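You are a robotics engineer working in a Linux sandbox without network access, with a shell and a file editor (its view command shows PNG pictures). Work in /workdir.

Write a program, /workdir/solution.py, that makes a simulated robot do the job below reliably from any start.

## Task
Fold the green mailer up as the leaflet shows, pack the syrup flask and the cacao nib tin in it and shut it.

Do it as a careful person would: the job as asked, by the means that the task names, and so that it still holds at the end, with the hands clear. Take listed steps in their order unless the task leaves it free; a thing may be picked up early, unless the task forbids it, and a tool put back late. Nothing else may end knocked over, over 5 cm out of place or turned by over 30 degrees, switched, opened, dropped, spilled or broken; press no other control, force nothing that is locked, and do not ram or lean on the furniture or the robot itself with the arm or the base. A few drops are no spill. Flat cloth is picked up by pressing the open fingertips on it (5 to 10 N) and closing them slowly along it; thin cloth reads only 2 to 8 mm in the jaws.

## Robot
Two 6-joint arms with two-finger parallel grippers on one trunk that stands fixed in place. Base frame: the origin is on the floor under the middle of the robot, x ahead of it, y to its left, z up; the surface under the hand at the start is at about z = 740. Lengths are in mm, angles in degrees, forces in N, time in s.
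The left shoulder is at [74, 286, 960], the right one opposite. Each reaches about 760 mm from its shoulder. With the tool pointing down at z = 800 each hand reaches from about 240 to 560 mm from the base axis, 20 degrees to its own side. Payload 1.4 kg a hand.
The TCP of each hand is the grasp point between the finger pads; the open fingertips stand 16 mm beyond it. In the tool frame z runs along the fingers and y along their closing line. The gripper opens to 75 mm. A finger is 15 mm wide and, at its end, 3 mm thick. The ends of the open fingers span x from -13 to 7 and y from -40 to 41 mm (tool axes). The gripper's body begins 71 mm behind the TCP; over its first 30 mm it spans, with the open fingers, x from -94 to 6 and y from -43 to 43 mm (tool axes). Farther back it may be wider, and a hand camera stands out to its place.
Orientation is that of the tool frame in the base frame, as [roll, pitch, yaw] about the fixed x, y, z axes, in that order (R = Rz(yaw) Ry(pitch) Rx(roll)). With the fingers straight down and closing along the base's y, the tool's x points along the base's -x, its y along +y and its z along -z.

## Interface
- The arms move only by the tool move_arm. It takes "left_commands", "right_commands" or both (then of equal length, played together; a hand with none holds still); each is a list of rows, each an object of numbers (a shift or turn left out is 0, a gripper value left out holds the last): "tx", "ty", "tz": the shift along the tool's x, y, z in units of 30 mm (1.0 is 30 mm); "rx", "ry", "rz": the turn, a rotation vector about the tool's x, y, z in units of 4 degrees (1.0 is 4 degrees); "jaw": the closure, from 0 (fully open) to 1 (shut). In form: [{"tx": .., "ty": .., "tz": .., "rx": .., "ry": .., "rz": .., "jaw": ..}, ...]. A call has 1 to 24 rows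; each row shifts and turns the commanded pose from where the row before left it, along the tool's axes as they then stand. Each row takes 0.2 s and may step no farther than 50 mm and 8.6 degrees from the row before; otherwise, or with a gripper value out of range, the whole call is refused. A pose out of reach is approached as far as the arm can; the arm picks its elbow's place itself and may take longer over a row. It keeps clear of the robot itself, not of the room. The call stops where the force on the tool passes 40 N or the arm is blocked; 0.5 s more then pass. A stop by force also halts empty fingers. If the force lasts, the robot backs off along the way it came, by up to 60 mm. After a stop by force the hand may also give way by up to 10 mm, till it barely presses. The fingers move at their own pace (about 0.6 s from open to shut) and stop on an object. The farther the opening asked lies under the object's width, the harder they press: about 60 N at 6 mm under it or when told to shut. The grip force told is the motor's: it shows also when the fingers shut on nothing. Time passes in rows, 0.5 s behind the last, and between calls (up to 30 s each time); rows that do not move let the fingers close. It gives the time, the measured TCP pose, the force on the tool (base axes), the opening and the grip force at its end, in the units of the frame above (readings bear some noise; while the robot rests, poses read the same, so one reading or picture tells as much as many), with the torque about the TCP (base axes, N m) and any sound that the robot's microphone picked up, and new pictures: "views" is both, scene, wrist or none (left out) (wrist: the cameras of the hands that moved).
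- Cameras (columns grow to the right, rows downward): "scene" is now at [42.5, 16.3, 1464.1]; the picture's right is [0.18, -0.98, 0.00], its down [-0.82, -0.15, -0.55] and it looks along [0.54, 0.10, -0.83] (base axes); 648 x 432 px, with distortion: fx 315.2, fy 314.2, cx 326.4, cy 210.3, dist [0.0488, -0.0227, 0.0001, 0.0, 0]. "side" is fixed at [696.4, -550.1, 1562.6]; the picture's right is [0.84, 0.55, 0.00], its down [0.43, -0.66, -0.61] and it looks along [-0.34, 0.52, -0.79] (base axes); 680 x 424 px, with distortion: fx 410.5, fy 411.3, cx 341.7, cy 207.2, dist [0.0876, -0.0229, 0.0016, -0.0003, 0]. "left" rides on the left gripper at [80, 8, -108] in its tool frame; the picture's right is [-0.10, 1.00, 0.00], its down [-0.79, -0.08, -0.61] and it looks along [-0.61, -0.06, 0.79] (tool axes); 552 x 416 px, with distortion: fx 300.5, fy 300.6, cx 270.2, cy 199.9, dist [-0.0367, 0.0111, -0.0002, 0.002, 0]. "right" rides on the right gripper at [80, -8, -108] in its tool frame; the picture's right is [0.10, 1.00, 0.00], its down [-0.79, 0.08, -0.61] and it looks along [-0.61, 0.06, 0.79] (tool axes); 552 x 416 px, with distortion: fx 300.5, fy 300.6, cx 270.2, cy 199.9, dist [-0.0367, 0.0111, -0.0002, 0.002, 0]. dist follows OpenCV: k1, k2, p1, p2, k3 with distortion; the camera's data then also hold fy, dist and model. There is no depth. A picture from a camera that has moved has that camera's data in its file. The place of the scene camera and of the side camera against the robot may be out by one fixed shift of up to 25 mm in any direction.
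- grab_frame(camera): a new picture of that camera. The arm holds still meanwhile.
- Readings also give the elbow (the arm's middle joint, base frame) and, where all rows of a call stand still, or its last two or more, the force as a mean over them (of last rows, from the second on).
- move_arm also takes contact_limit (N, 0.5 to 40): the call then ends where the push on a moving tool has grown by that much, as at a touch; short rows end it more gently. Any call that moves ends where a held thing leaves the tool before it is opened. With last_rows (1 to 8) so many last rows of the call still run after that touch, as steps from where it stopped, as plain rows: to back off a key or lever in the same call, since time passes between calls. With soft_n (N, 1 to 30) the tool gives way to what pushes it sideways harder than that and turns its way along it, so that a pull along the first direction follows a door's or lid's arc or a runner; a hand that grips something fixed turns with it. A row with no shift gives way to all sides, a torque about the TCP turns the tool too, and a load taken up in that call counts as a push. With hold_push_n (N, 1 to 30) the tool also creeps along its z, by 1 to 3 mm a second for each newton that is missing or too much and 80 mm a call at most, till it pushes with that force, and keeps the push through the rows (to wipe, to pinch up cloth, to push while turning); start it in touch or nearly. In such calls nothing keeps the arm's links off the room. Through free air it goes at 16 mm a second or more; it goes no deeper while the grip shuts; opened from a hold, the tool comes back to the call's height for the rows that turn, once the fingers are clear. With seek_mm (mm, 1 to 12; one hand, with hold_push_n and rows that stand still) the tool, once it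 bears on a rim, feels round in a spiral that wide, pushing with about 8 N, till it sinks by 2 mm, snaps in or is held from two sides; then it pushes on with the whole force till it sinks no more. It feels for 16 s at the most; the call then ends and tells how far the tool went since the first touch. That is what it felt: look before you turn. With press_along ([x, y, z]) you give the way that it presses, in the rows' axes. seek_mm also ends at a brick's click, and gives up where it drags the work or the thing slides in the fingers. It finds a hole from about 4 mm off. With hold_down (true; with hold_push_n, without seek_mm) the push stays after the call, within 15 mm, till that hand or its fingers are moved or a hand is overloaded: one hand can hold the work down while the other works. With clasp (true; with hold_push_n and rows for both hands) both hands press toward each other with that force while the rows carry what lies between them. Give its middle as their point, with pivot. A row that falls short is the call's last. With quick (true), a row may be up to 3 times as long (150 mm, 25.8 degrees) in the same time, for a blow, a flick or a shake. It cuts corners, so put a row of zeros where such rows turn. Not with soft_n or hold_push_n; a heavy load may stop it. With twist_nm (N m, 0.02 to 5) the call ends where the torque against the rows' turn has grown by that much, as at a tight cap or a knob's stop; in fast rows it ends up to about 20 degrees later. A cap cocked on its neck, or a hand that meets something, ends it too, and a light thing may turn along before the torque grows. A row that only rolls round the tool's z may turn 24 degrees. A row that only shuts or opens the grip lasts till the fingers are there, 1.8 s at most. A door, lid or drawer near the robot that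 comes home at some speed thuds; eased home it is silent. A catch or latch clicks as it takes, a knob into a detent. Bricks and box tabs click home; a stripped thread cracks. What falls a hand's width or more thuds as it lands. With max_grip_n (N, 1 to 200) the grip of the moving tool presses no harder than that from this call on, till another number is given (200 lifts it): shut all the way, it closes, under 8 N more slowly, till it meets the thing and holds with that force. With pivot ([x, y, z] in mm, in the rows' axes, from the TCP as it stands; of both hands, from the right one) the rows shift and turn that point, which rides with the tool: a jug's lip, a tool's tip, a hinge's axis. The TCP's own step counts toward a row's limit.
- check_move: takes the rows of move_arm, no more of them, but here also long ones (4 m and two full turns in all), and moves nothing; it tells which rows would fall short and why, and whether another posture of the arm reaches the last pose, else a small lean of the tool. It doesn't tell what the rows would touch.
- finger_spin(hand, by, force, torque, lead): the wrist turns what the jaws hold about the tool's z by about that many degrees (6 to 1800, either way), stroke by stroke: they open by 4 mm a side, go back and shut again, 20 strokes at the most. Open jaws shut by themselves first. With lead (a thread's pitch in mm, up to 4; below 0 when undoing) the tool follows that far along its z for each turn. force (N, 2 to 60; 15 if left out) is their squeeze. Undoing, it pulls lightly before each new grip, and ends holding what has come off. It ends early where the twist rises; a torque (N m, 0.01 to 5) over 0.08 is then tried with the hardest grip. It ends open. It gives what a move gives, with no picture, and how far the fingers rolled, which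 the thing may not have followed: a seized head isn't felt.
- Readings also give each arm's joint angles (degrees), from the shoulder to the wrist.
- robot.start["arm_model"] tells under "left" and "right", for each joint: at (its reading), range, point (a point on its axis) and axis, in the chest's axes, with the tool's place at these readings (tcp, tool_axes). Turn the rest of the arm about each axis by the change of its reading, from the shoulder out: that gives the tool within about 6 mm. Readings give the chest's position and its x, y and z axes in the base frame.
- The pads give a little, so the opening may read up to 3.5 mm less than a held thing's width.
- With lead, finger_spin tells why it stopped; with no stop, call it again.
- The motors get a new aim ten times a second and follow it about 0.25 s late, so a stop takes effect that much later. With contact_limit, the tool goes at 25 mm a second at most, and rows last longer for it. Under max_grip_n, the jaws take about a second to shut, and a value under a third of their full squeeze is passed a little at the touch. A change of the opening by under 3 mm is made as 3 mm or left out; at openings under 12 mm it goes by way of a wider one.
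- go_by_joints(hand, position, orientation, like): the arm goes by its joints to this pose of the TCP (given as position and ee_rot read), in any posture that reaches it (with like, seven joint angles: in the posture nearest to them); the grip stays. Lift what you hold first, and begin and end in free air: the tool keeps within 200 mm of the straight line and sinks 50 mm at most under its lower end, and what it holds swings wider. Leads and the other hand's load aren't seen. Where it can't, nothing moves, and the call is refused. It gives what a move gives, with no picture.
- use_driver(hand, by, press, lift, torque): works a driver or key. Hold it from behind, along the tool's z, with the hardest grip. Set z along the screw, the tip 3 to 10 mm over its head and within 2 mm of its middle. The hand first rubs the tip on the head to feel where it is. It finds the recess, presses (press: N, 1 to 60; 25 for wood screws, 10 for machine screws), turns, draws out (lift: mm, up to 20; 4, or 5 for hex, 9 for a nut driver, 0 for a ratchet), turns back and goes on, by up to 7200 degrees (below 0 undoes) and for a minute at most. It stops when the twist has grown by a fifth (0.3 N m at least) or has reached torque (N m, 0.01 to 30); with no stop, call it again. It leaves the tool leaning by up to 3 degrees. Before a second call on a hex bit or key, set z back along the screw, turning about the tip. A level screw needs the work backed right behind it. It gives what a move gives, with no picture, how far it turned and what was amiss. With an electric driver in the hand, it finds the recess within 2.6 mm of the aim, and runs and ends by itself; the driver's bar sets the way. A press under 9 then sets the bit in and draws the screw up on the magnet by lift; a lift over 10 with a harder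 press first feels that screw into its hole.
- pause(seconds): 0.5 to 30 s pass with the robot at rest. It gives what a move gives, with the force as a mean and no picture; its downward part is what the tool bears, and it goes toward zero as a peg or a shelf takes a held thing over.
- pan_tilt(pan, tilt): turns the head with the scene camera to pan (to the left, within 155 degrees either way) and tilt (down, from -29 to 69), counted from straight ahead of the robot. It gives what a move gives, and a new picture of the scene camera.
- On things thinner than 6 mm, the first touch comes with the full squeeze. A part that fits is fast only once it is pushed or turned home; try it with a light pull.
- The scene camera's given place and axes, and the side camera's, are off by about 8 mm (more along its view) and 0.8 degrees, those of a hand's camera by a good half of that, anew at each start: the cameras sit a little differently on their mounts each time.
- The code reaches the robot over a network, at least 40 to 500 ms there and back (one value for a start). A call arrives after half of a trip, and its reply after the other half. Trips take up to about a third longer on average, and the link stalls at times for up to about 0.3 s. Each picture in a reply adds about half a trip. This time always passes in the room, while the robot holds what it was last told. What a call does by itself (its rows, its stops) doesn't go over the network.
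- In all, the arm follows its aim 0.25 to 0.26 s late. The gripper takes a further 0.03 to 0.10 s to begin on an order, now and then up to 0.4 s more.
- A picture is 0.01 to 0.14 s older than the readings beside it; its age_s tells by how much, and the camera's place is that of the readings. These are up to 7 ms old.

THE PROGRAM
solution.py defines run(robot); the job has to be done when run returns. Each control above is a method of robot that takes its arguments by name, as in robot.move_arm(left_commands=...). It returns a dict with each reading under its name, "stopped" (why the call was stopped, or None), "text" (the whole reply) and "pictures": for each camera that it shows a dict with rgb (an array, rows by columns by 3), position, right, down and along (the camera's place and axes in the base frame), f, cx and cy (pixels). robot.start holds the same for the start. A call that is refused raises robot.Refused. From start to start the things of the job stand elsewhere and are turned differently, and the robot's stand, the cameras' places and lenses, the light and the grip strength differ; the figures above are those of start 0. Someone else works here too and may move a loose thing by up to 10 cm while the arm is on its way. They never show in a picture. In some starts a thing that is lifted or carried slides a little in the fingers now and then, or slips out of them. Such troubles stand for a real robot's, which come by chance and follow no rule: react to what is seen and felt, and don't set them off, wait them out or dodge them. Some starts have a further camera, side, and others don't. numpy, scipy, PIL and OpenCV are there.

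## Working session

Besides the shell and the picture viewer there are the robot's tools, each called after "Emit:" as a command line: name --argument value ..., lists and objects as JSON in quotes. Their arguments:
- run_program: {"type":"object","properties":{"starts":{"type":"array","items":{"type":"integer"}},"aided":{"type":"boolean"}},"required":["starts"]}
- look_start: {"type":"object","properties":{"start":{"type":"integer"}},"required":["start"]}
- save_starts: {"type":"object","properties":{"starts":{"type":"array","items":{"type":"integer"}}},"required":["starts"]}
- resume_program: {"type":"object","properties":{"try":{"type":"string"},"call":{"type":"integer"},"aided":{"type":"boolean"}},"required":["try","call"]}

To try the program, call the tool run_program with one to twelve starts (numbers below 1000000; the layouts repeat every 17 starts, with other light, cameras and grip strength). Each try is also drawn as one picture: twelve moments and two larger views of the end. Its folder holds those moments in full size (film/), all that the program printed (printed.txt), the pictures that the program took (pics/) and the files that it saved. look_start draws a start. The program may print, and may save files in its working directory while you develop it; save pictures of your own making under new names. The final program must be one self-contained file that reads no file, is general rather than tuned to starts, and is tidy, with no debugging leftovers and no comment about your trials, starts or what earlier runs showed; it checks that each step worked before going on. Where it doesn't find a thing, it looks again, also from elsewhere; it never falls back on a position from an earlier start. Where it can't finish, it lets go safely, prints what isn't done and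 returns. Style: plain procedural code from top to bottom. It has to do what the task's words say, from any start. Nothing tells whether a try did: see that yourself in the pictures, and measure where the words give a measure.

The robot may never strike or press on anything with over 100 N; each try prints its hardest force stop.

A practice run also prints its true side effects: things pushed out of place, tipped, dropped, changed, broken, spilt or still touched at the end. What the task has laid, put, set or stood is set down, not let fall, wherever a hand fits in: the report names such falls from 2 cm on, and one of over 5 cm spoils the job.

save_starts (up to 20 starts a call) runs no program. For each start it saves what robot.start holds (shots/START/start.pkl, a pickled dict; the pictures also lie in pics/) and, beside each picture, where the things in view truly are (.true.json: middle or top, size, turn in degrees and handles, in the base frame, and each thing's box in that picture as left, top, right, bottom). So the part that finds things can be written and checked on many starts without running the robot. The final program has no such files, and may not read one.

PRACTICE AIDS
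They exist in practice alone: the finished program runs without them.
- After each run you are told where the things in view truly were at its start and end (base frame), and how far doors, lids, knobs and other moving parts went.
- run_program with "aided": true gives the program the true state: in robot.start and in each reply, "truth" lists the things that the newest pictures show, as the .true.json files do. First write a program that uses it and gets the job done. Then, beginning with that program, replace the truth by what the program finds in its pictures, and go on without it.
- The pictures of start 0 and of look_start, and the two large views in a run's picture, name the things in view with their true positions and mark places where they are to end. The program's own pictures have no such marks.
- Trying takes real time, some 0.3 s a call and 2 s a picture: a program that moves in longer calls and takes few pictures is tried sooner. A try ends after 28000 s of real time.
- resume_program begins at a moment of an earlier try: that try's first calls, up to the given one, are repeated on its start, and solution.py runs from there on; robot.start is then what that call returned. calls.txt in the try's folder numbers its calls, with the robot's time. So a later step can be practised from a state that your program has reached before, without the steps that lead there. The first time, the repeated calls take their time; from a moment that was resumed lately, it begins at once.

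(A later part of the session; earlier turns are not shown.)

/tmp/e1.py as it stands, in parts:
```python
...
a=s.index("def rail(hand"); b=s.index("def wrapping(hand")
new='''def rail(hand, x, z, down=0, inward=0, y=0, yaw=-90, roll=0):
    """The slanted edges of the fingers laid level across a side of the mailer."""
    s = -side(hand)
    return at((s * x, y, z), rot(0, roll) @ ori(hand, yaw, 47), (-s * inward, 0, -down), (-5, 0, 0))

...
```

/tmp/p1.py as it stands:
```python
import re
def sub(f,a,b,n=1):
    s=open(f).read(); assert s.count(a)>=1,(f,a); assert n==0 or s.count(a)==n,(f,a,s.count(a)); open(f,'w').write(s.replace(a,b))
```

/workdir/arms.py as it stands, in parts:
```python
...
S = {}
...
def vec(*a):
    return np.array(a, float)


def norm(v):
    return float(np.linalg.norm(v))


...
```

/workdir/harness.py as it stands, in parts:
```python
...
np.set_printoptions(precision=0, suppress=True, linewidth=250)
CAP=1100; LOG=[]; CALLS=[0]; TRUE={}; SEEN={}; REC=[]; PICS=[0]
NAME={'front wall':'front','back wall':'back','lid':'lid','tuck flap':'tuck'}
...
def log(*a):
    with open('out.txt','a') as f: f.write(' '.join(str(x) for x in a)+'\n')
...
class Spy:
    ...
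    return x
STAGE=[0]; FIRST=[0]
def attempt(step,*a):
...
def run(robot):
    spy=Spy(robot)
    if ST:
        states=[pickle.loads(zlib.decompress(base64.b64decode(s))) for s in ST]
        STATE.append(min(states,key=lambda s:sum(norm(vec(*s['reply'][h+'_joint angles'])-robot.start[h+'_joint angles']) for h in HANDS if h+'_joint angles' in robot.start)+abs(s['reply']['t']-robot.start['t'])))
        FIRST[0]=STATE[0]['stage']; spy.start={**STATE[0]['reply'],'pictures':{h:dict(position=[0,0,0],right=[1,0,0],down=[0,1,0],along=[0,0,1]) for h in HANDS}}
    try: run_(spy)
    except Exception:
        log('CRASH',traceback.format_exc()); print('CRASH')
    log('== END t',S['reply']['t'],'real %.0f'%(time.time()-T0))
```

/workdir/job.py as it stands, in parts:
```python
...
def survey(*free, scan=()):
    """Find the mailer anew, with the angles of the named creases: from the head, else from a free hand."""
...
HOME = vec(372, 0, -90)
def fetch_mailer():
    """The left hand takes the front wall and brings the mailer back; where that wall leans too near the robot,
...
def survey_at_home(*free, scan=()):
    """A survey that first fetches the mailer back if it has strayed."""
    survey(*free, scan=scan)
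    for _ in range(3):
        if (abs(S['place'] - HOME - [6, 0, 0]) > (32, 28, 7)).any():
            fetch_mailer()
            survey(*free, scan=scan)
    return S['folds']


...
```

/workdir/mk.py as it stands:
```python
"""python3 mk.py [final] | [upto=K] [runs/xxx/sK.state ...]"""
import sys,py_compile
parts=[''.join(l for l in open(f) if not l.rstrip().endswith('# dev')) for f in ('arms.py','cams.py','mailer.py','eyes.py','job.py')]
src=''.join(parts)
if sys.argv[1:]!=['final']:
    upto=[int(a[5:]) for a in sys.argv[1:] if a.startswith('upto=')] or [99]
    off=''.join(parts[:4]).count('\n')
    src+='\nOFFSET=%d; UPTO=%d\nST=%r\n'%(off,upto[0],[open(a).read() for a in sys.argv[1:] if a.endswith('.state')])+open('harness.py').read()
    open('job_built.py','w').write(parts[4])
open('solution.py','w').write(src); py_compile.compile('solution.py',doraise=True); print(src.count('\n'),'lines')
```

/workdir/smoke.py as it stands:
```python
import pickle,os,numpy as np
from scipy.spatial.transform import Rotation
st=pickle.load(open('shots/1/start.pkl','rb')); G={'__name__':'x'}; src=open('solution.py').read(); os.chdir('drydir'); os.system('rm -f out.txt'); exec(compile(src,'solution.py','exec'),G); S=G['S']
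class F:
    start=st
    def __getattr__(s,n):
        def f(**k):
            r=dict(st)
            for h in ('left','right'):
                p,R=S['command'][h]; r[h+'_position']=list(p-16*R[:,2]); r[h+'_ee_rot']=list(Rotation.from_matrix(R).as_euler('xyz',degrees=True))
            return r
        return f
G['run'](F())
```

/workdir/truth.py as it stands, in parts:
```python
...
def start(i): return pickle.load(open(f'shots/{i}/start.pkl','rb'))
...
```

```bash
cd /workdir && cat > /tmp/p4.py <<'E'
exec(open('/tmp/p1.py').read())
sub('job.py',"if (abs(S['place'] - HOME - [6, 0, 0]) > (32, 28, 7)).any():","if (abs(S['place'] - HOME - [9, 0, 0]) > (27, 25, 6)).any():")
sub('harness.py',"STAGE=[0]; FIRST=[0]","""home_=survey_at_home; DONE=[]
def survey_at_home(*a,**k):
    global HOME
    key=TRUE0[0]
    if key in SHOVE and STAGE[0]-1==SHOVE[key][0] and not DONE:
        DONE.append(1); survey(*a,**k); keep=HOME; HOME=vec(*SHOVE[key][1]); log('  SHOVE',HOME)
        try: fetch_mailer()
        finally: HOME=keep
    return home_(*a,**k)
TRUE0=[None]
STAGE=[0]; FIRST=[0]""")
sub('harness.py',"    spy=Spy(robot)\n","""    spy=Spy(robot)
    for t in robot.start.get('truth',[]):
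        if t['name']=='green mailer': TRUE0[0]=min(range(17),key=lambda j:norm(vec(*LAY[j])-t['centre'][:2]))
""")
sub('harness.py',"CAP=1100;","LAY=[(317,-108),(377,31),(287,2),(391,127),(297,15),(353,101),(321,-153),(277,-43),(375,32),(372,40),(376,-27),(455,-57),(361,14),(423,70),(329,-63),(365,48),(284,-37)]\nCAP=1400;")
sub('mk.py',"""    src+='\\nOFFSET""","""    src+='\\nSHOVE=%s'%([a[6:] for a in sys.argv[1:] if a.startswith('shove=')] or ['{}'])[0]
    src+='\\nOFFSET""")
E
python3 /tmp/p4.py; python3 mk.py "shove={4:(6,(335,10,-102)),7:(9,(430,-40,-80)),13:(11,(330,45,-100)),15:(14,(420,-40,-78))}"; python3 smoke.py 2>&1 | tail -3
```

```text
1776 lines
Not done: finding the mailer, making room round the flask, making room round the tin, raising the front and back wall, setting the mailer straight, folding the left ears in, folding the right ears in, creasing the right wall, rolling the right wall over, rolling the left wall over, packing the flask, packing the tin, folding the wings, folding the tuck flap, shutting the lid. its check failed
```

Emit:
run_program --starts '[102,129,137,140,142,143,144,148,149,150,151,152]' --aided true

```text
start 102: the program ran to its end; ended at 650 s after 333 calls; force stops 1, the hardest at 40 N; side effects: none; picture: runs/050_start102/film.png
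truly, at the start (base frame, mm): green mailer middle [317.0, -108.0, 741.0], turned -82.0 degrees; syrup flask middle [333.0, 226.0, 751.0], turned 20.0 degrees; green mailer inside top [321.0, -107.0, 743.0], turned -82.0 degrees; cacao nib tin middle [545.0, -312.0, 750.0], turned -115.0 degrees; green mailer left inner wall middle [288.0, 93.0, 741.0], turned to 0.0 degrees (shut 90.0, open 0.0); green mailer left wall top middle [293.0, 56.0, 741.0], turned to 0.0 degrees (shut 90.0, open 0.0); green mailer left outer wall middle [299.0, 19.0, 741.0], turned to -0.0 degrees (shut 90.0, open 0.0); green mailer left front ear middle [212.0, -7.0, 741.0], turned to -0.0 degrees (shut 90.0, open 0.0); green mailer left back ear middle [389.0, 19.0, 741.0], turned to 0.0 degrees (shut 90.0, open 0.0); green mailer front wall middle [228.0, -121.0, 741.0], turned to 0.0 degrees (shut 90.0, open 0.0); green mailer left lid wing middle [480.0, 25.0, 741.0], turned to 0.0 degrees (shut 90.0, open 0.0); green mailer back wall middle [408.0, -95.0, 741.0], turned to -0.0 degrees (shut 90.0, open 0.0); green mailer right inner wall middle [347.0, -309.0, 741.0], turned to 0.0 degrees (shut 90.0, open 0.0); green mailer right wall top middle [342.0, -272.0, 741.0], turned to 0.0 degrees (shut 90.0, open 0.0); green mailer lid middle [496.0, -82.0, 741.0], turned to -0.0 degrees (shut 90.0, open 0.0); green mailer right front ear middle [246.0, -235.0, 741.0], turned to -0.0 degrees (shut 90.0, open 0.0)
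truly, at the end (base frame, mm): green mailer middle [390.0, -7.0, 741.0], turned -92.0 degrees; syrup flask middle [418.0, -15.0, 754.0], turned -92.0 degrees; cacao nib tin middle [418.0, -13.0, 775.0], turned -92.0 degrees; green mailer right wall top middle [388.0, -97.0, 810.0], turned to 91.2 degrees (shut 90.0, open 0.0); green mailer left wall top middle [393.0, 83.0, 810.0], turned to 91.1 degrees (shut 90.0, open 0.0); green mailer right front ear middle [356.0, -96.0, 775.0], turned to 89.5 degrees (shut 90.0, open 0.0); green mailer right outer wall middle [387.0, -100.0, 776.0], turned to 89.6 degrees (shut 90.0, open 0.0); green mailer left outer wall middle [393.0, 87.0, 776.0], turned to 89.6 degrees (shut 90.0, open 0.0); green mailer right inner wall middle [388.0, -93.0, 776.0], turned to 88.2 degrees (shut 90.0, open 0.0); green mailer right lid wing middle [389.0, -88.0, 783.0], turned to 92.3 degrees (shut 90.0, open 0.0); green mailer left inner wall middle [393.0, 80.0, 776.0], turned to 88.3 degrees (shut 90.0, open 0.0); green mailer left lid wing middle [395.0, 74.0, 783.0], turned to 92.3 degrees (shut 90.0, open 0.0); green mailer left back ear middle [424.0, 82.0, 774.0], turned to 89.5 degrees (shut 90.0, open 0.0); green mailer lid middle [391.0, -7.0, 808.0], turned to 91.3 degrees (shut 90.0, open 0.0); green mailer front wall middle [334.0, -5.0, 776.0], turned to 89.3 degrees (shut 90.0, open 0.0); green mailer tuck flap middle [337.0, -5.0, 775.0], turned to 88.3 degrees (shut 90.0, open 0.0)
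truly, parts that move: green mailer left inner wall turns from 90 (shut) to 0 (open) degrees: 0 at the start, 0 to 110.7 on the way, 88.3 at the end; green mailer left wall top turns from 90 (shut) to 0 (open) degrees: 0 at the start, -0.1 to 99.6 on the way, 91.1 at the end; green mailer left outer wall turns from 90 (shut) to 0 (open) degrees: -0 at the start, -1.6 to 90.4 on the way, 89.6 at the end; green mailer left front ear turns from 90 (shut) to 0 (open) degrees: -0 at the start, -1.8 to 168.7 on the way, 89.5 at the end; green mailer left back ear turns from 90 (shut) to 0 (open) degrees: 0 at the start, -0.3 to 158.1 on the way, 89.5 at the end; green mailer front wall turns from 90 (shut) to 0 (open) degrees: 0 at the start, -2.5 to 137.3 on the way, 89.3 at the end; green mailer left lid wing turns from 90 (shut) to 0 (open) degrees: 0 at the start, -0.5 to 172 on the way, 92.3 at the end; green mailer back wall turns from 90 (shut) to 0 (open) degrees: -0 at the start, -0 to 136.8 on the way, 91.1 at the end
The mailer is folded, packed and shut.

start 129: the program ran to its end; ended at 676 s after 337 calls; force stops 0; side effects: none; picture: runs/050_start129/film.png
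truly, at the start (base frame, mm): green mailer middle [376.0, -27.0, 741.0], turned -122.0 degrees; syrup flask middle [402.0, 324.0, 751.0], turned -4.0 degrees; green mailer inside top [379.0, -30.0, 743.0], turned -122.0 degrees; cacao nib tin middle [541.0, -316.0, 750.0], turned -157.0 degrees; green mailer front wall middle [299.0, 20.0, 741.0], turned to 0.0 degrees (shut 90.0, open 0.0); green mailer left front ear middle [360.0, 118.0, 741.0], turned to -0.0 degrees (shut 90.0, open 0.0); green mailer right front ear middle [239.0, -78.0, 741.0], turned to -0.0 degrees (shut 90.0, open 0.0); green mailer left outer wall middle [443.0, 81.0, 741.0], turned to -0.0 degrees (shut 90.0, open 0.0); green mailer left wall top middle [463.0, 113.0, 741.0], turned to 0.0 degrees (shut 90.0, open 0.0); green mailer right outer wall middle [308.0, -136.0, 741.0], turned to -0.0 degrees (shut 90.0, open 0.0); green mailer left inner wall middle [483.0, 145.0, 741.0], turned to 0.0 degrees (shut 90.0, open 0.0); green mailer back wall middle [453.0, -76.0, 741.0], turned to -0.0 degrees (shut 90.0, open 0.0); green mailer right wall top middle [288.0, -168.0, 741.0], turned to 0.0 degrees (shut 90.0, open 0.0); green mailer left back ear middle [513.0, 23.0, 741.0], turned to 0.0 degrees (shut 90.0, open 0.0); green mailer right inner wall middle [269.0, -200.0, 741.0], turned to 0.0 degrees (shut 90.0, open 0.0); green mailer right back ear middle [391.0, -173.0, 741.0], turned to 0.0 degrees (shut 90.0, open 0.0)
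truly, at the end (base frame, mm): green mailer middle [377.0, -8.0, 741.0], turned -89.0 degrees; syrup flask middle [405.0, -24.0, 754.0], turned -89.0 degrees; green mailer inside top [381.0, -8.0, 743.0], turned -89.0 degrees; cacao nib tin middle [405.0, -17.0, 775.0], turned -89.0 degrees; green mailer right wall top middle [379.0, -99.0, 810.0], turned to 90.9 degrees (shut 90.0, open 0.0); green mailer left wall top middle [375.0, 82.0, 810.0], turned to 91.9 degrees (shut 90.0, open 0.0); green mailer right front ear middle [347.0, -99.0, 775.0], turned to 89.5 degrees (shut 90.0, open 0.0); green mailer left front ear middle [343.0, 81.0, 775.0], turned to 89.5 degrees (shut 90.0, open 0.0); green mailer right outer wall middle [379.0, -102.0, 776.0], turned to 89.6 degrees (shut 90.0, open 0.0); green mailer left outer wall middle [375.0, 85.0, 776.0], turned to 89.6 degrees (shut 90.0, open 0.0); green mailer right inner wall middle [379.0, -95.0, 776.0], turned to 88.5 degrees (shut 90.0, open 0.0); green mailer right lid wing middle [380.0, -89.0, 783.0], turned to 92.6 degrees (shut 90.0, open 0.0); green mailer left inner wall middle [375.0, 78.0, 776.0], turned to 87.5 degrees (shut 90.0, open 0.0); green mailer left lid wing middle [376.0, 72.0, 783.0], turned to 92.5 degrees (shut 90.0, open 0.0); green mailer lid middle [377.0, -8.0, 808.0], turned to 91.3 degrees (shut 90.0, open 0.0); green mailer front wall middle [320.0, -10.0, 776.0], turned to 89.3 degrees (shut 90.0, open 0.0)
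truly, parts that move: green mailer front wall turns from 90 (shut) to 0 (open) degrees: 0 at the start, -3.9 to 137 on the way, 89.3 at the end; green mailer left front ear turns from 90 (shut) to 0 (open) degrees: -0 at the start, -1.5 to 166.4 on the way, 89.5 at the end; green mailer right front ear turns from 90 (shut) to 0 (open) degrees: -0 at the start, -3.1 to 163.7 on the way, 89.5 at the end; green mailer left outer wall turns from 90 (shut) to 0 (open) degrees: -0 at the start, -1.8 to 90.4 on the way, 89.6 at the end; green mailer left wall top turns from 90 (shut) to 0 (open) degrees: 0 at the start, 0 to 99.6 on the way, 91.9 at the end; green mailer right outer wall turns from 90 (shut) to 0 (open) degrees: -0 at the start, -0 to 119.5 on the way, 89.6 at the end; green mailer left inner wall turns from 90 (shut) to 0 (open) degrees: 0 at the start, 0 to 108.4 on the way, 87.5 at the end; green mailer back wall turns from 90 (shut) to 0 (open) degrees: -0 at the start, -0 to 137.1 on the way, 91.1 at the end
The mailer is folded, packed and shut.

start 137: the program ran to its end; ended at 634 s after 326 calls; force stops 0; side effects: none; picture: runs/050_start137/film.png
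truly, at the start (base frame, mm): green mailer middle [377.0, 31.0, 741.0], turned -87.0 degrees; syrup flask middle [363.0, 335.0, 751.0], turned 62.0 degrees; green mailer inside top [381.0, 31.0, 743.0], turned -87.0 degrees; cacao nib tin middle [369.0, -333.0, 750.0], turned 85.0 degrees; green mailer right front ear middle [294.0, -89.0, 741.0], turned to -0.0 degrees (shut 90.0, open 0.0); green mailer right wall top middle [386.0, -134.0, 741.0], turned to 0.0 degrees (shut 90.0, open 0.0); green mailer right outer wall middle [384.0, -97.0, 741.0], turned to -0.0 degrees (shut 90.0, open 0.0); green mailer right inner wall middle [388.0, -172.0, 741.0], turned to 0.0 degrees (shut 90.0, open 0.0); green mailer front wall middle [287.0, 26.0, 741.0], turned to 0.0 degrees (shut 90.0, open 0.0); green mailer right back ear middle [473.0, -79.0, 741.0], turned to 0.0 degrees (shut 90.0, open 0.0); green mailer back wall middle [468.0, 36.0, 741.0], turned to -0.0 degrees (shut 90.0, open 0.0); green mailer right lid wing middle [563.0, -66.0, 741.0], turned to 0.0 degrees (shut 90.0, open 0.0); green mailer left front ear middle [281.0, 141.0, 741.0], turned to -0.0 degrees (shut 90.0, open 0.0); green mailer left inner wall middle [366.0, 234.0, 741.0], turned to 0.0 degrees (shut 90.0, open 0.0); green mailer left outer wall middle [370.0, 159.0, 741.0], turned to -0.0 degrees (shut 90.0, open 0.0); green mailer lid middle [557.0, 41.0, 741.0], turned to -0.0 degrees (shut 90.0, open 0.0)
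truly, at the end (base frame, mm): green mailer middle [376.0, 10.0, 741.0], turned -92.0 degrees; syrup flask middle [404.0, 1.0, 754.0], turned -92.0 degrees; green mailer inside top [380.0, 10.0, 743.0], turned -92.0 degrees; cacao nib tin middle [403.0, 7.0, 775.0], turned 89.0 degrees; green mailer left wall top middle [378.0, 100.0, 810.0], turned to 91.5 degrees (shut 90.0, open 0.0); green mailer right wall top middle [373.0, -80.0, 810.0], turned to 91.0 degrees (shut 90.0, open 0.0); green mailer left outer wall middle [378.0, 104.0, 776.0], turned to 89.6 degrees (shut 90.0, open 0.0); green mailer left inner wall middle [378.0, 97.0, 776.0], turned to 87.9 degrees (shut 90.0, open 0.0); green mailer left lid wing middle [379.0, 91.0, 783.0], turned to 93.0 degrees (shut 90.0, open 0.0); green mailer right front ear middle [342.0, -79.0, 775.0], turned to 89.5 degrees (shut 90.0, open 0.0); green mailer right outer wall middle [373.0, -83.0, 776.0], turned to 89.6 degrees (shut 90.0, open 0.0); green mailer left back ear middle [409.0, 100.0, 774.0], turned to 89.5 degrees (shut 90.0, open 0.0); green mailer right inner wall middle [373.0, -76.0, 776.0], turned to 88.4 degrees (shut 90.0, open 0.0); green mailer right lid wing middle [375.0, -70.0, 783.0], turned to 93.5 degrees (shut 90.0, open 0.0); green mailer right back ear middle [404.0, -81.0, 774.0], turned to 89.5 degrees (shut 90.0, open 0.0); green mailer lid middle [376.0, 10.0, 808.0], turned to 91.3 degrees (shut 90.0, open 0.0)
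truly, parts that move: green mailer right front ear turns from 90 (shut) to 0 (open) degrees: -0 at the start, -3.7 to 169.6 on the way, 89.5 at the end; green mailer right wall top turns from 90 (shut) to 0 (open) degrees: 0 at the start, -3.3 to 99.2 on the way, 91 at the end; green mailer right outer wall turns from 90 (shut) to 0 (open) degrees: -0 at the start, -0 to 120.6 on the way, 89.6 at the end; green mailer right inner wall turns from 90 (shut) to 0 (open) degrees: 0 at the start, -2.9 to 109.3 on the way, 88.4 at the end; green mailer front wall turns from 90 (shut) to 0 (open) degrees: 0 at the start, -3.4 to 137.6 on the way, 89.3 at the end; green mailer right back ear turns from 90 (shut) to 0 (open) degrees: 0 at the start, 0 to 162.7 on the way, 89.5 at the end; green mailer back wall turns from 90 (shut) to 0 (open) degrees: -0 at the start, -0 to 137 on the way, 91.1 at the end; green mailer right lid wing turns from 90 (shut) to 0 (open) degrees: 0 at the start, 0 to 172 on the way, 93.5 at the end
The mailer is folded, packed and shut.

start 140: the program ran to its end; ended at 756 s after 309 calls; force stops 0; side effects: none; picture: runs/050_start140/film.png
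truly, at the start (base frame, mm): green mailer middle [297.0, 15.0, 741.0], turned -111.0 degrees; syrup flask middle [303.0, 419.0, 751.0], turned -60.0 degrees; green mailer inside top [301.0, 14.0, 743.0], turned -111.0 degrees; cacao nib tin middle [442.0, -244.0, 750.0], turned 65.0 degrees; green mailer right back ear middle [341.0, -124.0, 741.0], turned to 0.0 degrees (shut 90.0, open 0.0); green mailer right outer wall middle [252.0, -105.0, 741.0], turned to -0.0 degrees (shut 90.0, open 0.0); green mailer back wall middle [382.0, -17.0, 741.0], turned to -0.0 degrees (shut 90.0, open 0.0); green mailer right wall top middle [239.0, -140.0, 741.0], turned to 0.0 degrees (shut 90.0, open 0.0); green mailer left inner wall middle [368.0, 205.0, 741.0], turned to 0.0 degrees (shut 90.0, open 0.0); green mailer left wall top middle [355.0, 170.0, 741.0], turned to 0.0 degrees (shut 90.0, open 0.0); green mailer right lid wing middle [428.0, -149.0, 741.0], turned to 0.0 degrees (shut 90.0, open 0.0); green mailer left outer wall middle [342.0, 135.0, 741.0], turned to -0.0 degrees (shut 90.0, open 0.0); green mailer right inner wall middle [226.0, -175.0, 741.0], turned to 0.0 degrees (shut 90.0, open 0.0); green mailer lid middle [466.0, -48.0, 741.0], turned to -0.0 degrees (shut 90.0, open 0.0); green mailer left front ear middle [254.0, 154.0, 741.0], turned to -0.0 degrees (shut 90.0, open 0.0); green mailer right front ear middle [173.0, -61.0, 741.0], turned to -0.0 degrees (shut 90.0, open 0.0)
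truly, at the end (base frame, mm): green mailer middle [409.0, -6.0, 741.0], turned -90.0 degrees; syrup flask middle [437.0, -13.0, 754.0], turned -90.0 degrees; cacao nib tin middle [437.0, -8.0, 775.0], turned 90.0 degrees; green mailer right wall top middle [409.0, -96.0, 810.0], turned to 90.6 degrees (shut 90.0, open 0.0); green mailer left wall top middle [408.0, 84.0, 810.0], turned to 92.5 degrees (shut 90.0, open 0.0); green mailer right front ear middle [377.0, -96.0, 775.0], turned to 89.5 degrees (shut 90.0, open 0.0); green mailer left front ear middle [376.0, 84.0, 775.0], turned to 89.5 degrees (shut 90.0, open 0.0); green mailer right outer wall middle [409.0, -99.0, 776.0], turned to 89.6 degrees (shut 90.0, open 0.0); green mailer left outer wall middle [408.0, 88.0, 776.0], turned to 89.6 degrees (shut 90.0, open 0.0); green mailer right inner wall middle [409.0, -92.0, 776.0], turned to 88.8 degrees (shut 90.0, open 0.0); green mailer left inner wall middle [408.0, 81.0, 776.0], turned to 86.9 degrees (shut 90.0, open 0.0); green mailer right lid wing middle [411.0, -86.0, 783.0], turned to 94.4 degrees (shut 90.0, open 0.0); green mailer left lid wing middle [410.0, 75.0, 783.0], turned to 93.3 degrees (shut 90.0, open 0.0); green mailer right back ear middle [440.0, -96.0, 774.0], turned to 89.5 degrees (shut 90.0, open 0.0); green mailer left back ear middle [439.0, 85.0, 774.0], turned to 89.5 degrees (shut 90.0, open 0.0); green mailer lid middle [409.0, -6.0, 808.0], turned to 91.3 degrees (shut 90.0, open 0.0)
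truly, parts that move: green mailer right back ear turns from 90 (shut) to 0 (open) degrees: 0 at the start, 0 to 164 on the way, 89.5 at the end; green mailer right outer wall turns from 90 (shut) to 0 (open) degrees: -0 at the start, -0 to 121.3 on the way, 89.6 at the end; green mailer back wall turns from 90 (shut) to 0 (open) degrees: -0 at the start, -0 to 136.9 on the way, 91.1 at the end; green mailer right wall top turns from 90 (shut) to 0 (open) degrees: 0 at the start, -1.9 to 99.4 on the way, 90.6 at the end; green mailer left inner wall turns from 90 (shut) to 0 (open) degrees: 0 at the start, -1.5 to 108.4 on the way, 86.9 at the end; green mailer left wall top turns from 90 (shut) to 0 (open) degrees: 0 at the start, -1.4 to 99.5 on the way, 92.5 at the end; green mailer right lid wing turns from 90 (shut) to 0 (open) degrees: 0 at the start, -2.8 to 172 on the way, 94.4 at the end; green mailer left outer wall turns from 90 (shut) to 0 (open) degrees: -0 at the start, -1.7 to 90.4 on the way, 89.6 at the end
The mailer is folded, packed and shut.

start 142: the program ran to its end; ended at 597 s after 284 calls; force stops 0; side effects: none; picture: runs/050_start142/film.png
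truly, at the start (base frame, mm): green mailer middle [321.0, -153.0, 741.0], turned -79.0 degrees; syrup flask middle [413.0, 235.0, 751.0], turned -71.0 degrees; green mailer inside top [325.0, -152.0, 743.0], turned -79.0 degrees; cacao nib tin middle [292.0, -533.0, 750.0], turned -60.0 degrees; green mailer right front ear middle [255.0, -283.0, 741.0], turned to -0.0 degrees (shut 90.0, open 0.0); green mailer right wall top middle [352.0, -316.0, 741.0], turned to 0.0 degrees (shut 90.0, open 0.0); green mailer right inner wall middle [360.0, -352.0, 741.0], turned to 0.0 degrees (shut 90.0, open 0.0); green mailer right outer wall middle [345.0, -279.0, 741.0], turned to -0.0 degrees (shut 90.0, open 0.0); green mailer right back ear middle [431.0, -249.0, 741.0], turned to 0.0 degrees (shut 90.0, open 0.0); green mailer front wall middle [232.0, -170.0, 741.0], turned to 0.0 degrees (shut 90.0, open 0.0); green mailer back wall middle [410.0, -136.0, 741.0], turned to -0.0 degrees (shut 90.0, open 0.0); green mailer right lid wing middle [518.0, -224.0, 741.0], turned to 0.0 degrees (shut 90.0, open 0.0); green mailer left front ear middle [211.0, -57.0, 741.0], turned to -0.0 degrees (shut 90.0, open 0.0); green mailer lid middle [498.0, -119.0, 741.0], turned to -0.0 degrees (shut 90.0, open 0.0); green mailer left outer wall middle [297.0, -27.0, 741.0], turned to -0.0 degrees (shut 90.0, open 0.0); green mailer left inner wall middle [282.0, 47.0, 741.0], turned to 0.0 degrees (shut 90.0, open 0.0)
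truly, at the end (base frame, mm): green mailer middle [381.0, -6.0, 741.0], turned -89.0 degrees; syrup flask middle [409.0, -5.0, 754.0], turned -89.0 degrees; green mailer inside top [385.0, -6.0, 743.0], turned -89.0 degrees; cacao nib tin middle [409.0, -6.0, 775.0], turned 91.0 degrees; green mailer right wall top middle [382.0, -96.0, 810.0], turned to 90.8 degrees (shut 90.0, open 0.0); green mailer left wall top middle [379.0, 84.0, 810.0], turned to 91.5 degrees (shut 90.0, open 0.0); green mailer right front ear middle [351.0, -97.0, 775.0], turned to 89.5 degrees (shut 90.0, open 0.0); green mailer right outer wall middle [382.0, -100.0, 776.0], turned to 89.6 degrees (shut 90.0, open 0.0); green mailer left front ear middle [348.0, 83.0, 775.0], turned to 89.5 degrees (shut 90.0, open 0.0); green mailer right inner wall middle [382.0, -92.0, 776.0], turned to 88.6 degrees (shut 90.0, open 0.0); green mailer left outer wall middle [379.0, 87.0, 776.0], turned to 89.6 degrees (shut 90.0, open 0.0); green mailer right lid wing middle [384.0, -87.0, 783.0], turned to 92.8 degrees (shut 90.0, open 0.0); green mailer left inner wall middle [379.0, 80.0, 776.0], turned to 88.0 degrees (shut 90.0, open 0.0); green mailer left lid wing middle [381.0, 75.0, 783.0], turned to 92.6 degrees (shut 90.0, open 0.0); green mailer right back ear middle [413.0, -96.0, 774.0], turned to 89.5 degrees (shut 90.0, open 0.0); green mailer left back ear middle [410.0, 85.0, 774.0], turned to 89.5 degrees (shut 90.0, open 0.0)
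truly, parts that move: green mailer right front ear turns from 90 (shut) to 0 (open) degrees: -0 at the start, -3.4 to 162.1 on the way, 89.5 at the end; green mailer right wall top turns from 90 (shut) to 0 (open) degrees: 0 at the start, -3.6 to 99.2 on the way, 90.8 at the end; green mailer right inner wall turns from 90 (shut) to 0 (open) degrees: 0 at the start, -3.2 to 108.4 on the way, 88.6 at the end; green mailer right outer wall turns from 90 (shut) to 0 (open) degrees: -0 at the start, -0 to 118.9 on the way, 89.6 at the end; green mailer right back ear turns from 90 (shut) to 0 (open) degrees: 0 at the start, 0 to 161.6 on the way, 89.5 at the end; green mailer front wall turns from 90 (shut) to 0 (open) degrees: 0 at the start, -3 to 137.2 on the way, 89.3 at the end; green mailer back wall turns from 90 (shut) to 0 (open) degrees: -0 at the start, -0 to 136.9 on the way, 91.1 at the end; green mailer right lid wing turns from 90 (shut) to 0 (open) degrees: 0 at the start, 0 to 172 on the way, 92.8 at the end
The mailer is folded, packed and shut.

start 143: the program ran to its end; ended at 745 s after 340 calls; force stops 0; side effects: none; picture: runs/050_start143/film.png
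truly, at the start (base frame, mm): green mailer middle [277.0, -43.0, 741.0], turned -84.0 degrees; syrup flask middle [414.0, 305.0, 751.0], turned 117.0 degrees; green mailer inside top [281.0, -42.0, 743.0], turned -84.0 degrees; cacao nib tin middle [386.0, -382.0, 750.0], turned 68.0 degrees; green mailer left back ear middle [355.0, 81.0, 741.0], turned to 0.0 degrees (shut 90.0, open 0.0); green mailer left outer wall middle [264.0, 85.0, 741.0], turned to -0.0 degrees (shut 90.0, open 0.0); green mailer left wall top middle [260.0, 122.0, 741.0], turned to 0.0 degrees (shut 90.0, open 0.0); green mailer left inner wall middle [257.0, 159.0, 741.0], turned to 0.0 degrees (shut 90.0, open 0.0); green mailer right outer wall middle [290.0, -170.0, 741.0], turned to -0.0 degrees (shut 90.0, open 0.0); green mailer right wall top middle [294.0, -208.0, 741.0], turned to 0.0 degrees (shut 90.0, open 0.0); green mailer left lid wing middle [446.0, 83.0, 741.0], turned to 0.0 degrees (shut 90.0, open 0.0); green mailer right back ear middle [378.0, -148.0, 741.0], turned to 0.0 degrees (shut 90.0, open 0.0); green mailer right inner wall middle [298.0, -245.0, 741.0], turned to 0.0 degrees (shut 90.0, open 0.0); green mailer right front ear middle [200.0, -166.0, 741.0], turned to -0.0 degrees (shut 90.0, open 0.0); green mailer left front ear middle [176.0, 63.0, 741.0], turned to -0.0 degrees (shut 90.0, open 0.0); green mailer back wall middle [368.0, -33.0, 741.0], turned to -0.0 degrees (shut 90.0, open 0.0)
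truly, at the end (base frame, mm): green mailer middle [377.0, -1.0, 741.0], turned -92.0 degrees; syrup flask middle [405.0, 10.0, 754.0], turned 88.0 degrees; green mailer inside top [381.0, -1.0, 743.0], turned -92.0 degrees; cacao nib tin middle [401.0, -2.0, 775.0], turned 89.0 degrees; green mailer right wall top middle [374.0, -91.0, 810.0], turned to 91.2 degrees (shut 90.0, open 0.0); green mailer left wall top middle [379.0, 89.0, 810.0], turned to 91.1 degrees (shut 90.0, open 0.0); green mailer right front ear middle [342.0, -90.0, 775.0], turned to 89.5 degrees (shut 90.0, open 0.0); green mailer left front ear middle [348.0, 90.0, 775.0], turned to 89.5 degrees (shut 90.0, open 0.0); green mailer right outer wall middle [374.0, -94.0, 776.0], turned to 89.6 degrees (shut 90.0, open 0.0); green mailer left outer wall middle [380.0, 93.0, 776.0], turned to 89.6 degrees (shut 90.0, open 0.0); green mailer right inner wall middle [374.0, -87.0, 776.0], turned to 88.2 degrees (shut 90.0, open 0.0); green mailer right lid wing middle [376.0, -82.0, 783.0], turned to 92.9 degrees (shut 90.0, open 0.0); green mailer left inner wall middle [379.0, 86.0, 776.0], turned to 88.3 degrees (shut 90.0, open 0.0); green mailer left lid wing middle [381.0, 80.0, 783.0], turned to 93.4 degrees (shut 90.0, open 0.0); green mailer left back ear middle [410.0, 88.0, 774.0], turned to 89.5 degrees (shut 90.0, open 0.0); green mailer lid middle [377.0, -1.0, 808.0], turned to 91.3 degrees (shut 90.0, open 0.0)
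truly, parts that move: green mailer left back ear turns from 90 (shut) to 0 (open) degrees: 0 at the start, -0.5 to 162.3 on the way, 89.5 at the end; green mailer left outer wall turns from 90 (shut) to 0 (open) degrees: -0 at the start, -1.7 to 90.4 on the way, 89.6 at the end; green mailer left wall top turns from 90 (shut) to 0 (open) degrees: 0 at the start, 0 to 99.7 on the way, 91.1 at the end; green mailer left inner wall turns from 90 (shut) to 0 (open) degrees: 0 at the start, 0 to 107.5 on the way, 88.3 at the end; green mailer right outer wall turns from 90 (shut) to 0 (open) degrees: -0 at the start, -0 to 120.7 on the way, 89.6 at the end; green mailer right wall top turns from 90 (shut) to 0 (open) degrees: 0 at the start, -3.8 to 98.2 on the way, 91.2 at the end; green mailer left lid wing turns from 90 (shut) to 0 (open) degrees: 0 at the start, -0.9 to 172 on the way, 93.4 at the end; green mailer right back ear turns from 90 (shut) to 0 (open) degrees: 0 at the start, 0 to 157.9 on the way, 89.5 at the end
solution.py:448: RuntimeWarning: Mean of empty slice.
  level = (patch[top + 10:top + 24, int(columns.mean())].mean() + above) / 2
  ret = ret.dtype.type(ret / rcount)
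The mailer is folded, packed and shut.

start 144: the program ran to its end; ended at 668 s after 328 calls; force stops 0; side effects: none; picture: runs/050_start144/film.png
truly, at the start (base frame, mm): green mailer middle [375.0, 32.0, 741.0], turned -60.0 degrees; syrup flask middle [311.0, 326.0, 751.0], turned 49.0 degrees; green mailer inside top [378.0, 34.0, 743.0], turned -60.0 degrees; cacao nib tin middle [437.0, -292.0, 750.0], turned -7.0 degrees; green mailer front wall middle [297.0, -14.0, 741.0], turned to 0.0 degrees (shut 90.0, open 0.0); green mailer right front ear middle [356.0, -113.0, 741.0], turned to -0.0 degrees (shut 90.0, open 0.0); green mailer left wall top middle [291.0, 175.0, 741.0], turned to 0.0 degrees (shut 90.0, open 0.0); green mailer left inner wall middle [272.0, 207.0, 741.0], turned to 0.0 degrees (shut 90.0, open 0.0); green mailer left outer wall middle [310.0, 142.0, 741.0], turned to -0.0 degrees (shut 90.0, open 0.0); green mailer left front ear middle [239.0, 86.0, 741.0], turned to -0.0 degrees (shut 90.0, open 0.0); green mailer left back ear middle [394.0, 177.0, 741.0], turned to 0.0 degrees (shut 90.0, open 0.0); green mailer right outer wall middle [440.0, -78.0, 741.0], turned to -0.0 degrees (shut 90.0, open 0.0); green mailer right wall top middle [459.0, -111.0, 741.0], turned to 0.0 degrees (shut 90.0, open 0.0); green mailer right inner wall middle [478.0, -143.0, 741.0], turned to 0.0 degrees (shut 90.0, open 0.0); green mailer back wall middle [453.0, 78.0, 741.0], turned to -0.0 degrees (shut 90.0, open 0.0); green mailer left lid wing middle [476.0, 216.0, 741.0], turned to 0.0 degrees (shut 90.0, open 0.0)
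truly, at the end (base frame, mm): green mailer middle [378.0, 0.0, 741.0], turned -93.0 degrees; syrup flask middle [406.0, -9.0, 754.0], turned -93.0 degrees; green mailer inside top [382.0, 0.0, 743.0], turned -93.0 degrees; cacao nib tin middle [407.0, 2.0, 775.0], turned 87.0 degrees; green mailer left wall top middle [383.0, 90.0, 810.0], turned to 91.1 degrees (shut 90.0, open 0.0); green mailer right wall top middle [374.0, -90.0, 810.0], turned to 91.0 degrees (shut 90.0, open 0.0); green mailer left front ear middle [352.0, 91.0, 775.0], turned to 89.5 degrees (shut 90.0, open 0.0); green mailer left outer wall middle [383.0, 93.0, 776.0], turned to 89.6 degrees (shut 90.0, open 0.0); green mailer right front ear middle [342.0, -88.0, 775.0], turned to 89.5 degrees (shut 90.0, open 0.0); green mailer right outer wall middle [373.0, -94.0, 776.0], turned to 89.6 degrees (shut 90.0, open 0.0); green mailer left inner wall middle [383.0, 86.0, 776.0], turned to 88.3 degrees (shut 90.0, open 0.0); green mailer left lid wing middle [384.0, 80.0, 783.0], turned to 92.7 degrees (shut 90.0, open 0.0); green mailer right inner wall middle [374.0, -86.0, 776.0], turned to 88.4 degrees (shut 90.0, open 0.0); green mailer right lid wing middle [376.0, -81.0, 783.0], turned to 92.6 degrees (shut 90.0, open 0.0); green mailer left back ear middle [414.0, 88.0, 774.0], turned to 89.5 degrees (shut 90.0, open 0.0); green mailer right back ear middle [404.0, -92.0, 774.0], turned to 89.5 degrees (shut 90.0, open 0.0)
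truly, parts that move: green mailer front wall turns from 90 (shut) to 0 (open) degrees: 0 at the start, -9.3 to 136.5 on the way, 89.3 at the end; green mailer right front ear turns from 90 (shut) to 0 (open) degrees: -0 at the start, -2.9 to 170.9 on the way, 89.5 at the end; green mailer left wall top turns from 90 (shut) to 0 (open) degrees: 0 at the start, 0 to 99.6 on the way, 91.1 at the end; green mailer left inner wall turns from 90 (shut) to 0 (open) degrees: 0 at the start, 0 to 108.4 on the way, 88.3 at the end; green mailer left outer wall turns from 90 (shut) to 0 (open) degrees: -0 at the start, -1.9 to 90.4 on the way, 89.6 at the end; green mailer left front ear turns from 90 (shut) to 0 (open) degrees: -0 at the start, -1.3 to 165.6 on the way, 89.5 at the end; green mailer left back ear turns from 90 (shut) to 0 (open) degrees: 0 at the start, -0.3 to 164.6 on the way, 89.5 at the end; green mailer right outer wall turns from 90 (shut) to 0 (open) degrees: -0 at the start, -0 to 120.2 on the way, 89.6 at the end
The mailer is folded, packed and shut.

start 148: the program ran to its end; ended at 670 s after 342 calls; force stops 0; side effects: none; picture: runs/050_start148/film.png
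truly, at the start (base frame, mm): green mailer middle [361.0, 14.0, 741.0], turned -73.0 degrees; syrup flask middle [465.0, 357.0, 751.0], turned 25.0 degrees; green mailer inside top [365.0, 15.0, 743.0], turned -73.0 degrees; cacao nib tin middle [450.0, -325.0, 750.0], turned 157.0 degrees; green mailer left outer wall middle [323.0, 136.0, 741.0], turned to -0.0 degrees (shut 90.0, open 0.0); green mailer left wall top middle [311.0, 172.0, 741.0], turned to 0.0 degrees (shut 90.0, open 0.0); green mailer left back ear middle [412.0, 151.0, 741.0], turned to 0.0 degrees (shut 90.0, open 0.0); green mailer left inner wall middle [300.0, 208.0, 741.0], turned to 0.0 degrees (shut 90.0, open 0.0); green mailer left front ear middle [241.0, 97.0, 741.0], turned to -0.0 degrees (shut 90.0, open 0.0); green mailer left lid wing middle [501.0, 171.0, 741.0], turned to 0.0 degrees (shut 90.0, open 0.0); green mailer back wall middle [448.0, 42.0, 741.0], turned to -0.0 degrees (shut 90.0, open 0.0); green mailer front wall middle [275.0, -13.0, 741.0], turned to 0.0 degrees (shut 90.0, open 0.0); green mailer lid middle [533.0, 68.0, 741.0], turned to -0.0 degrees (shut 90.0, open 0.0); green mailer right back ear middle [481.0, -69.0, 741.0], turned to 0.0 degrees (shut 90.0, open 0.0); green mailer tuck flap middle [615.0, 94.0, 741.0], turned to -0.0 degrees (shut 90.0, open 0.0); green mailer right outer wall middle [400.0, -108.0, 741.0], turned to -0.0 degrees (shut 90.0, open 0.0)
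truly, at the end (base frame, mm): green mailer middle [367.0, -10.0, 741.0], turned -90.0 degrees; syrup flask middle [396.0, -11.0, 754.0], turned -90.0 degrees; green mailer inside top [371.0, -10.0, 743.0], turned -90.0 degrees; green mailer right wall top middle [367.0, -100.0, 810.0], turned to 90.6 degrees (shut 90.0, open 0.0); green mailer right front ear middle [336.0, -100.0, 775.0], turned to 89.5 degrees (shut 90.0, open 0.0); green mailer left wall top middle [367.0, 80.0, 810.0], turned to 91.2 degrees (shut 90.0, open 0.0); green mailer right outer wall middle [367.0, -104.0, 776.0], turned to 89.6 degrees (shut 90.0, open 0.0); green mailer right inner wall middle [367.0, -97.0, 776.0], turned to 88.8 degrees (shut 90.0, open 0.0); green mailer right lid wing middle [369.0, -91.0, 783.0], turned to 92.9 degrees (shut 90.0, open 0.0); green mailer left front ear middle [336.0, 80.0, 775.0], turned to 89.5 degrees (shut 90.0, open 0.0); green mailer left outer wall middle [367.0, 83.0, 776.0], turned to 89.6 degrees (shut 90.0, open 0.0); green mailer right back ear middle [398.0, -100.0, 774.0], turned to 89.5 degrees (shut 90.0, open 0.0); green mailer left inner wall middle [367.0, 76.0, 776.0], turned to 88.2 degrees (shut 90.0, open 0.0); green mailer left lid wing middle [369.0, 70.0, 783.0], turned to 92.8 degrees (shut 90.0, open 0.0); green mailer lid middle [368.0, -10.0, 808.0], turned to 91.3 degrees (shut 90.0, open 0.0); green mailer front wall middle [310.0, -10.0, 776.0], turned to 89.3 degrees (shut 90.0, open 0.0)
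truly, parts that move: green mailer left outer wall turns from 90 (shut) to 0 (open) degrees: -0 at the start, -1.6 to 90.4 on the way, 89.6 at the end; green mailer left wall top turns from 90 (shut) to 0 (open) degrees: 0 at the start, 0 to 99.6 on the way, 91.2 at the end; green mailer left back ear turns from 90 (shut) to 0 (open) degrees: 0 at the start, -0.2 to 154.5 on the way, 89.5 at the end; green mailer left inner wall turns from 90 (shut) to 0 (open) degrees: 0 at the start, 0 to 110 on the way, 88.2 at the end; green mailer left front ear turns from 90 (shut) to 0 (open) degrees: -0 at the start, -1.7 to 164.6 on the way, 89.5 at the end; green mailer left lid wing turns from 90 (shut) to 0 (open) degrees: 0 at the start, -1 to 172 on the way, 92.8 at the end; green mailer back wall turns from 90 (shut) to 0 (open) degrees: -0 at the start, -0 to 136.8 on the way, 91.1 at the end; green mailer front wall turns from 90 (shut) to 0 (open) degrees: 0 at the start, -10.1 to 137.1 on the way, 89.3 at the end
The mailer is folded, packed and shut.

start 149: the program ran to its end; ended at 763 s after 374 calls; force stops 0; side effects: none; picture: runs/050_start149/film.png
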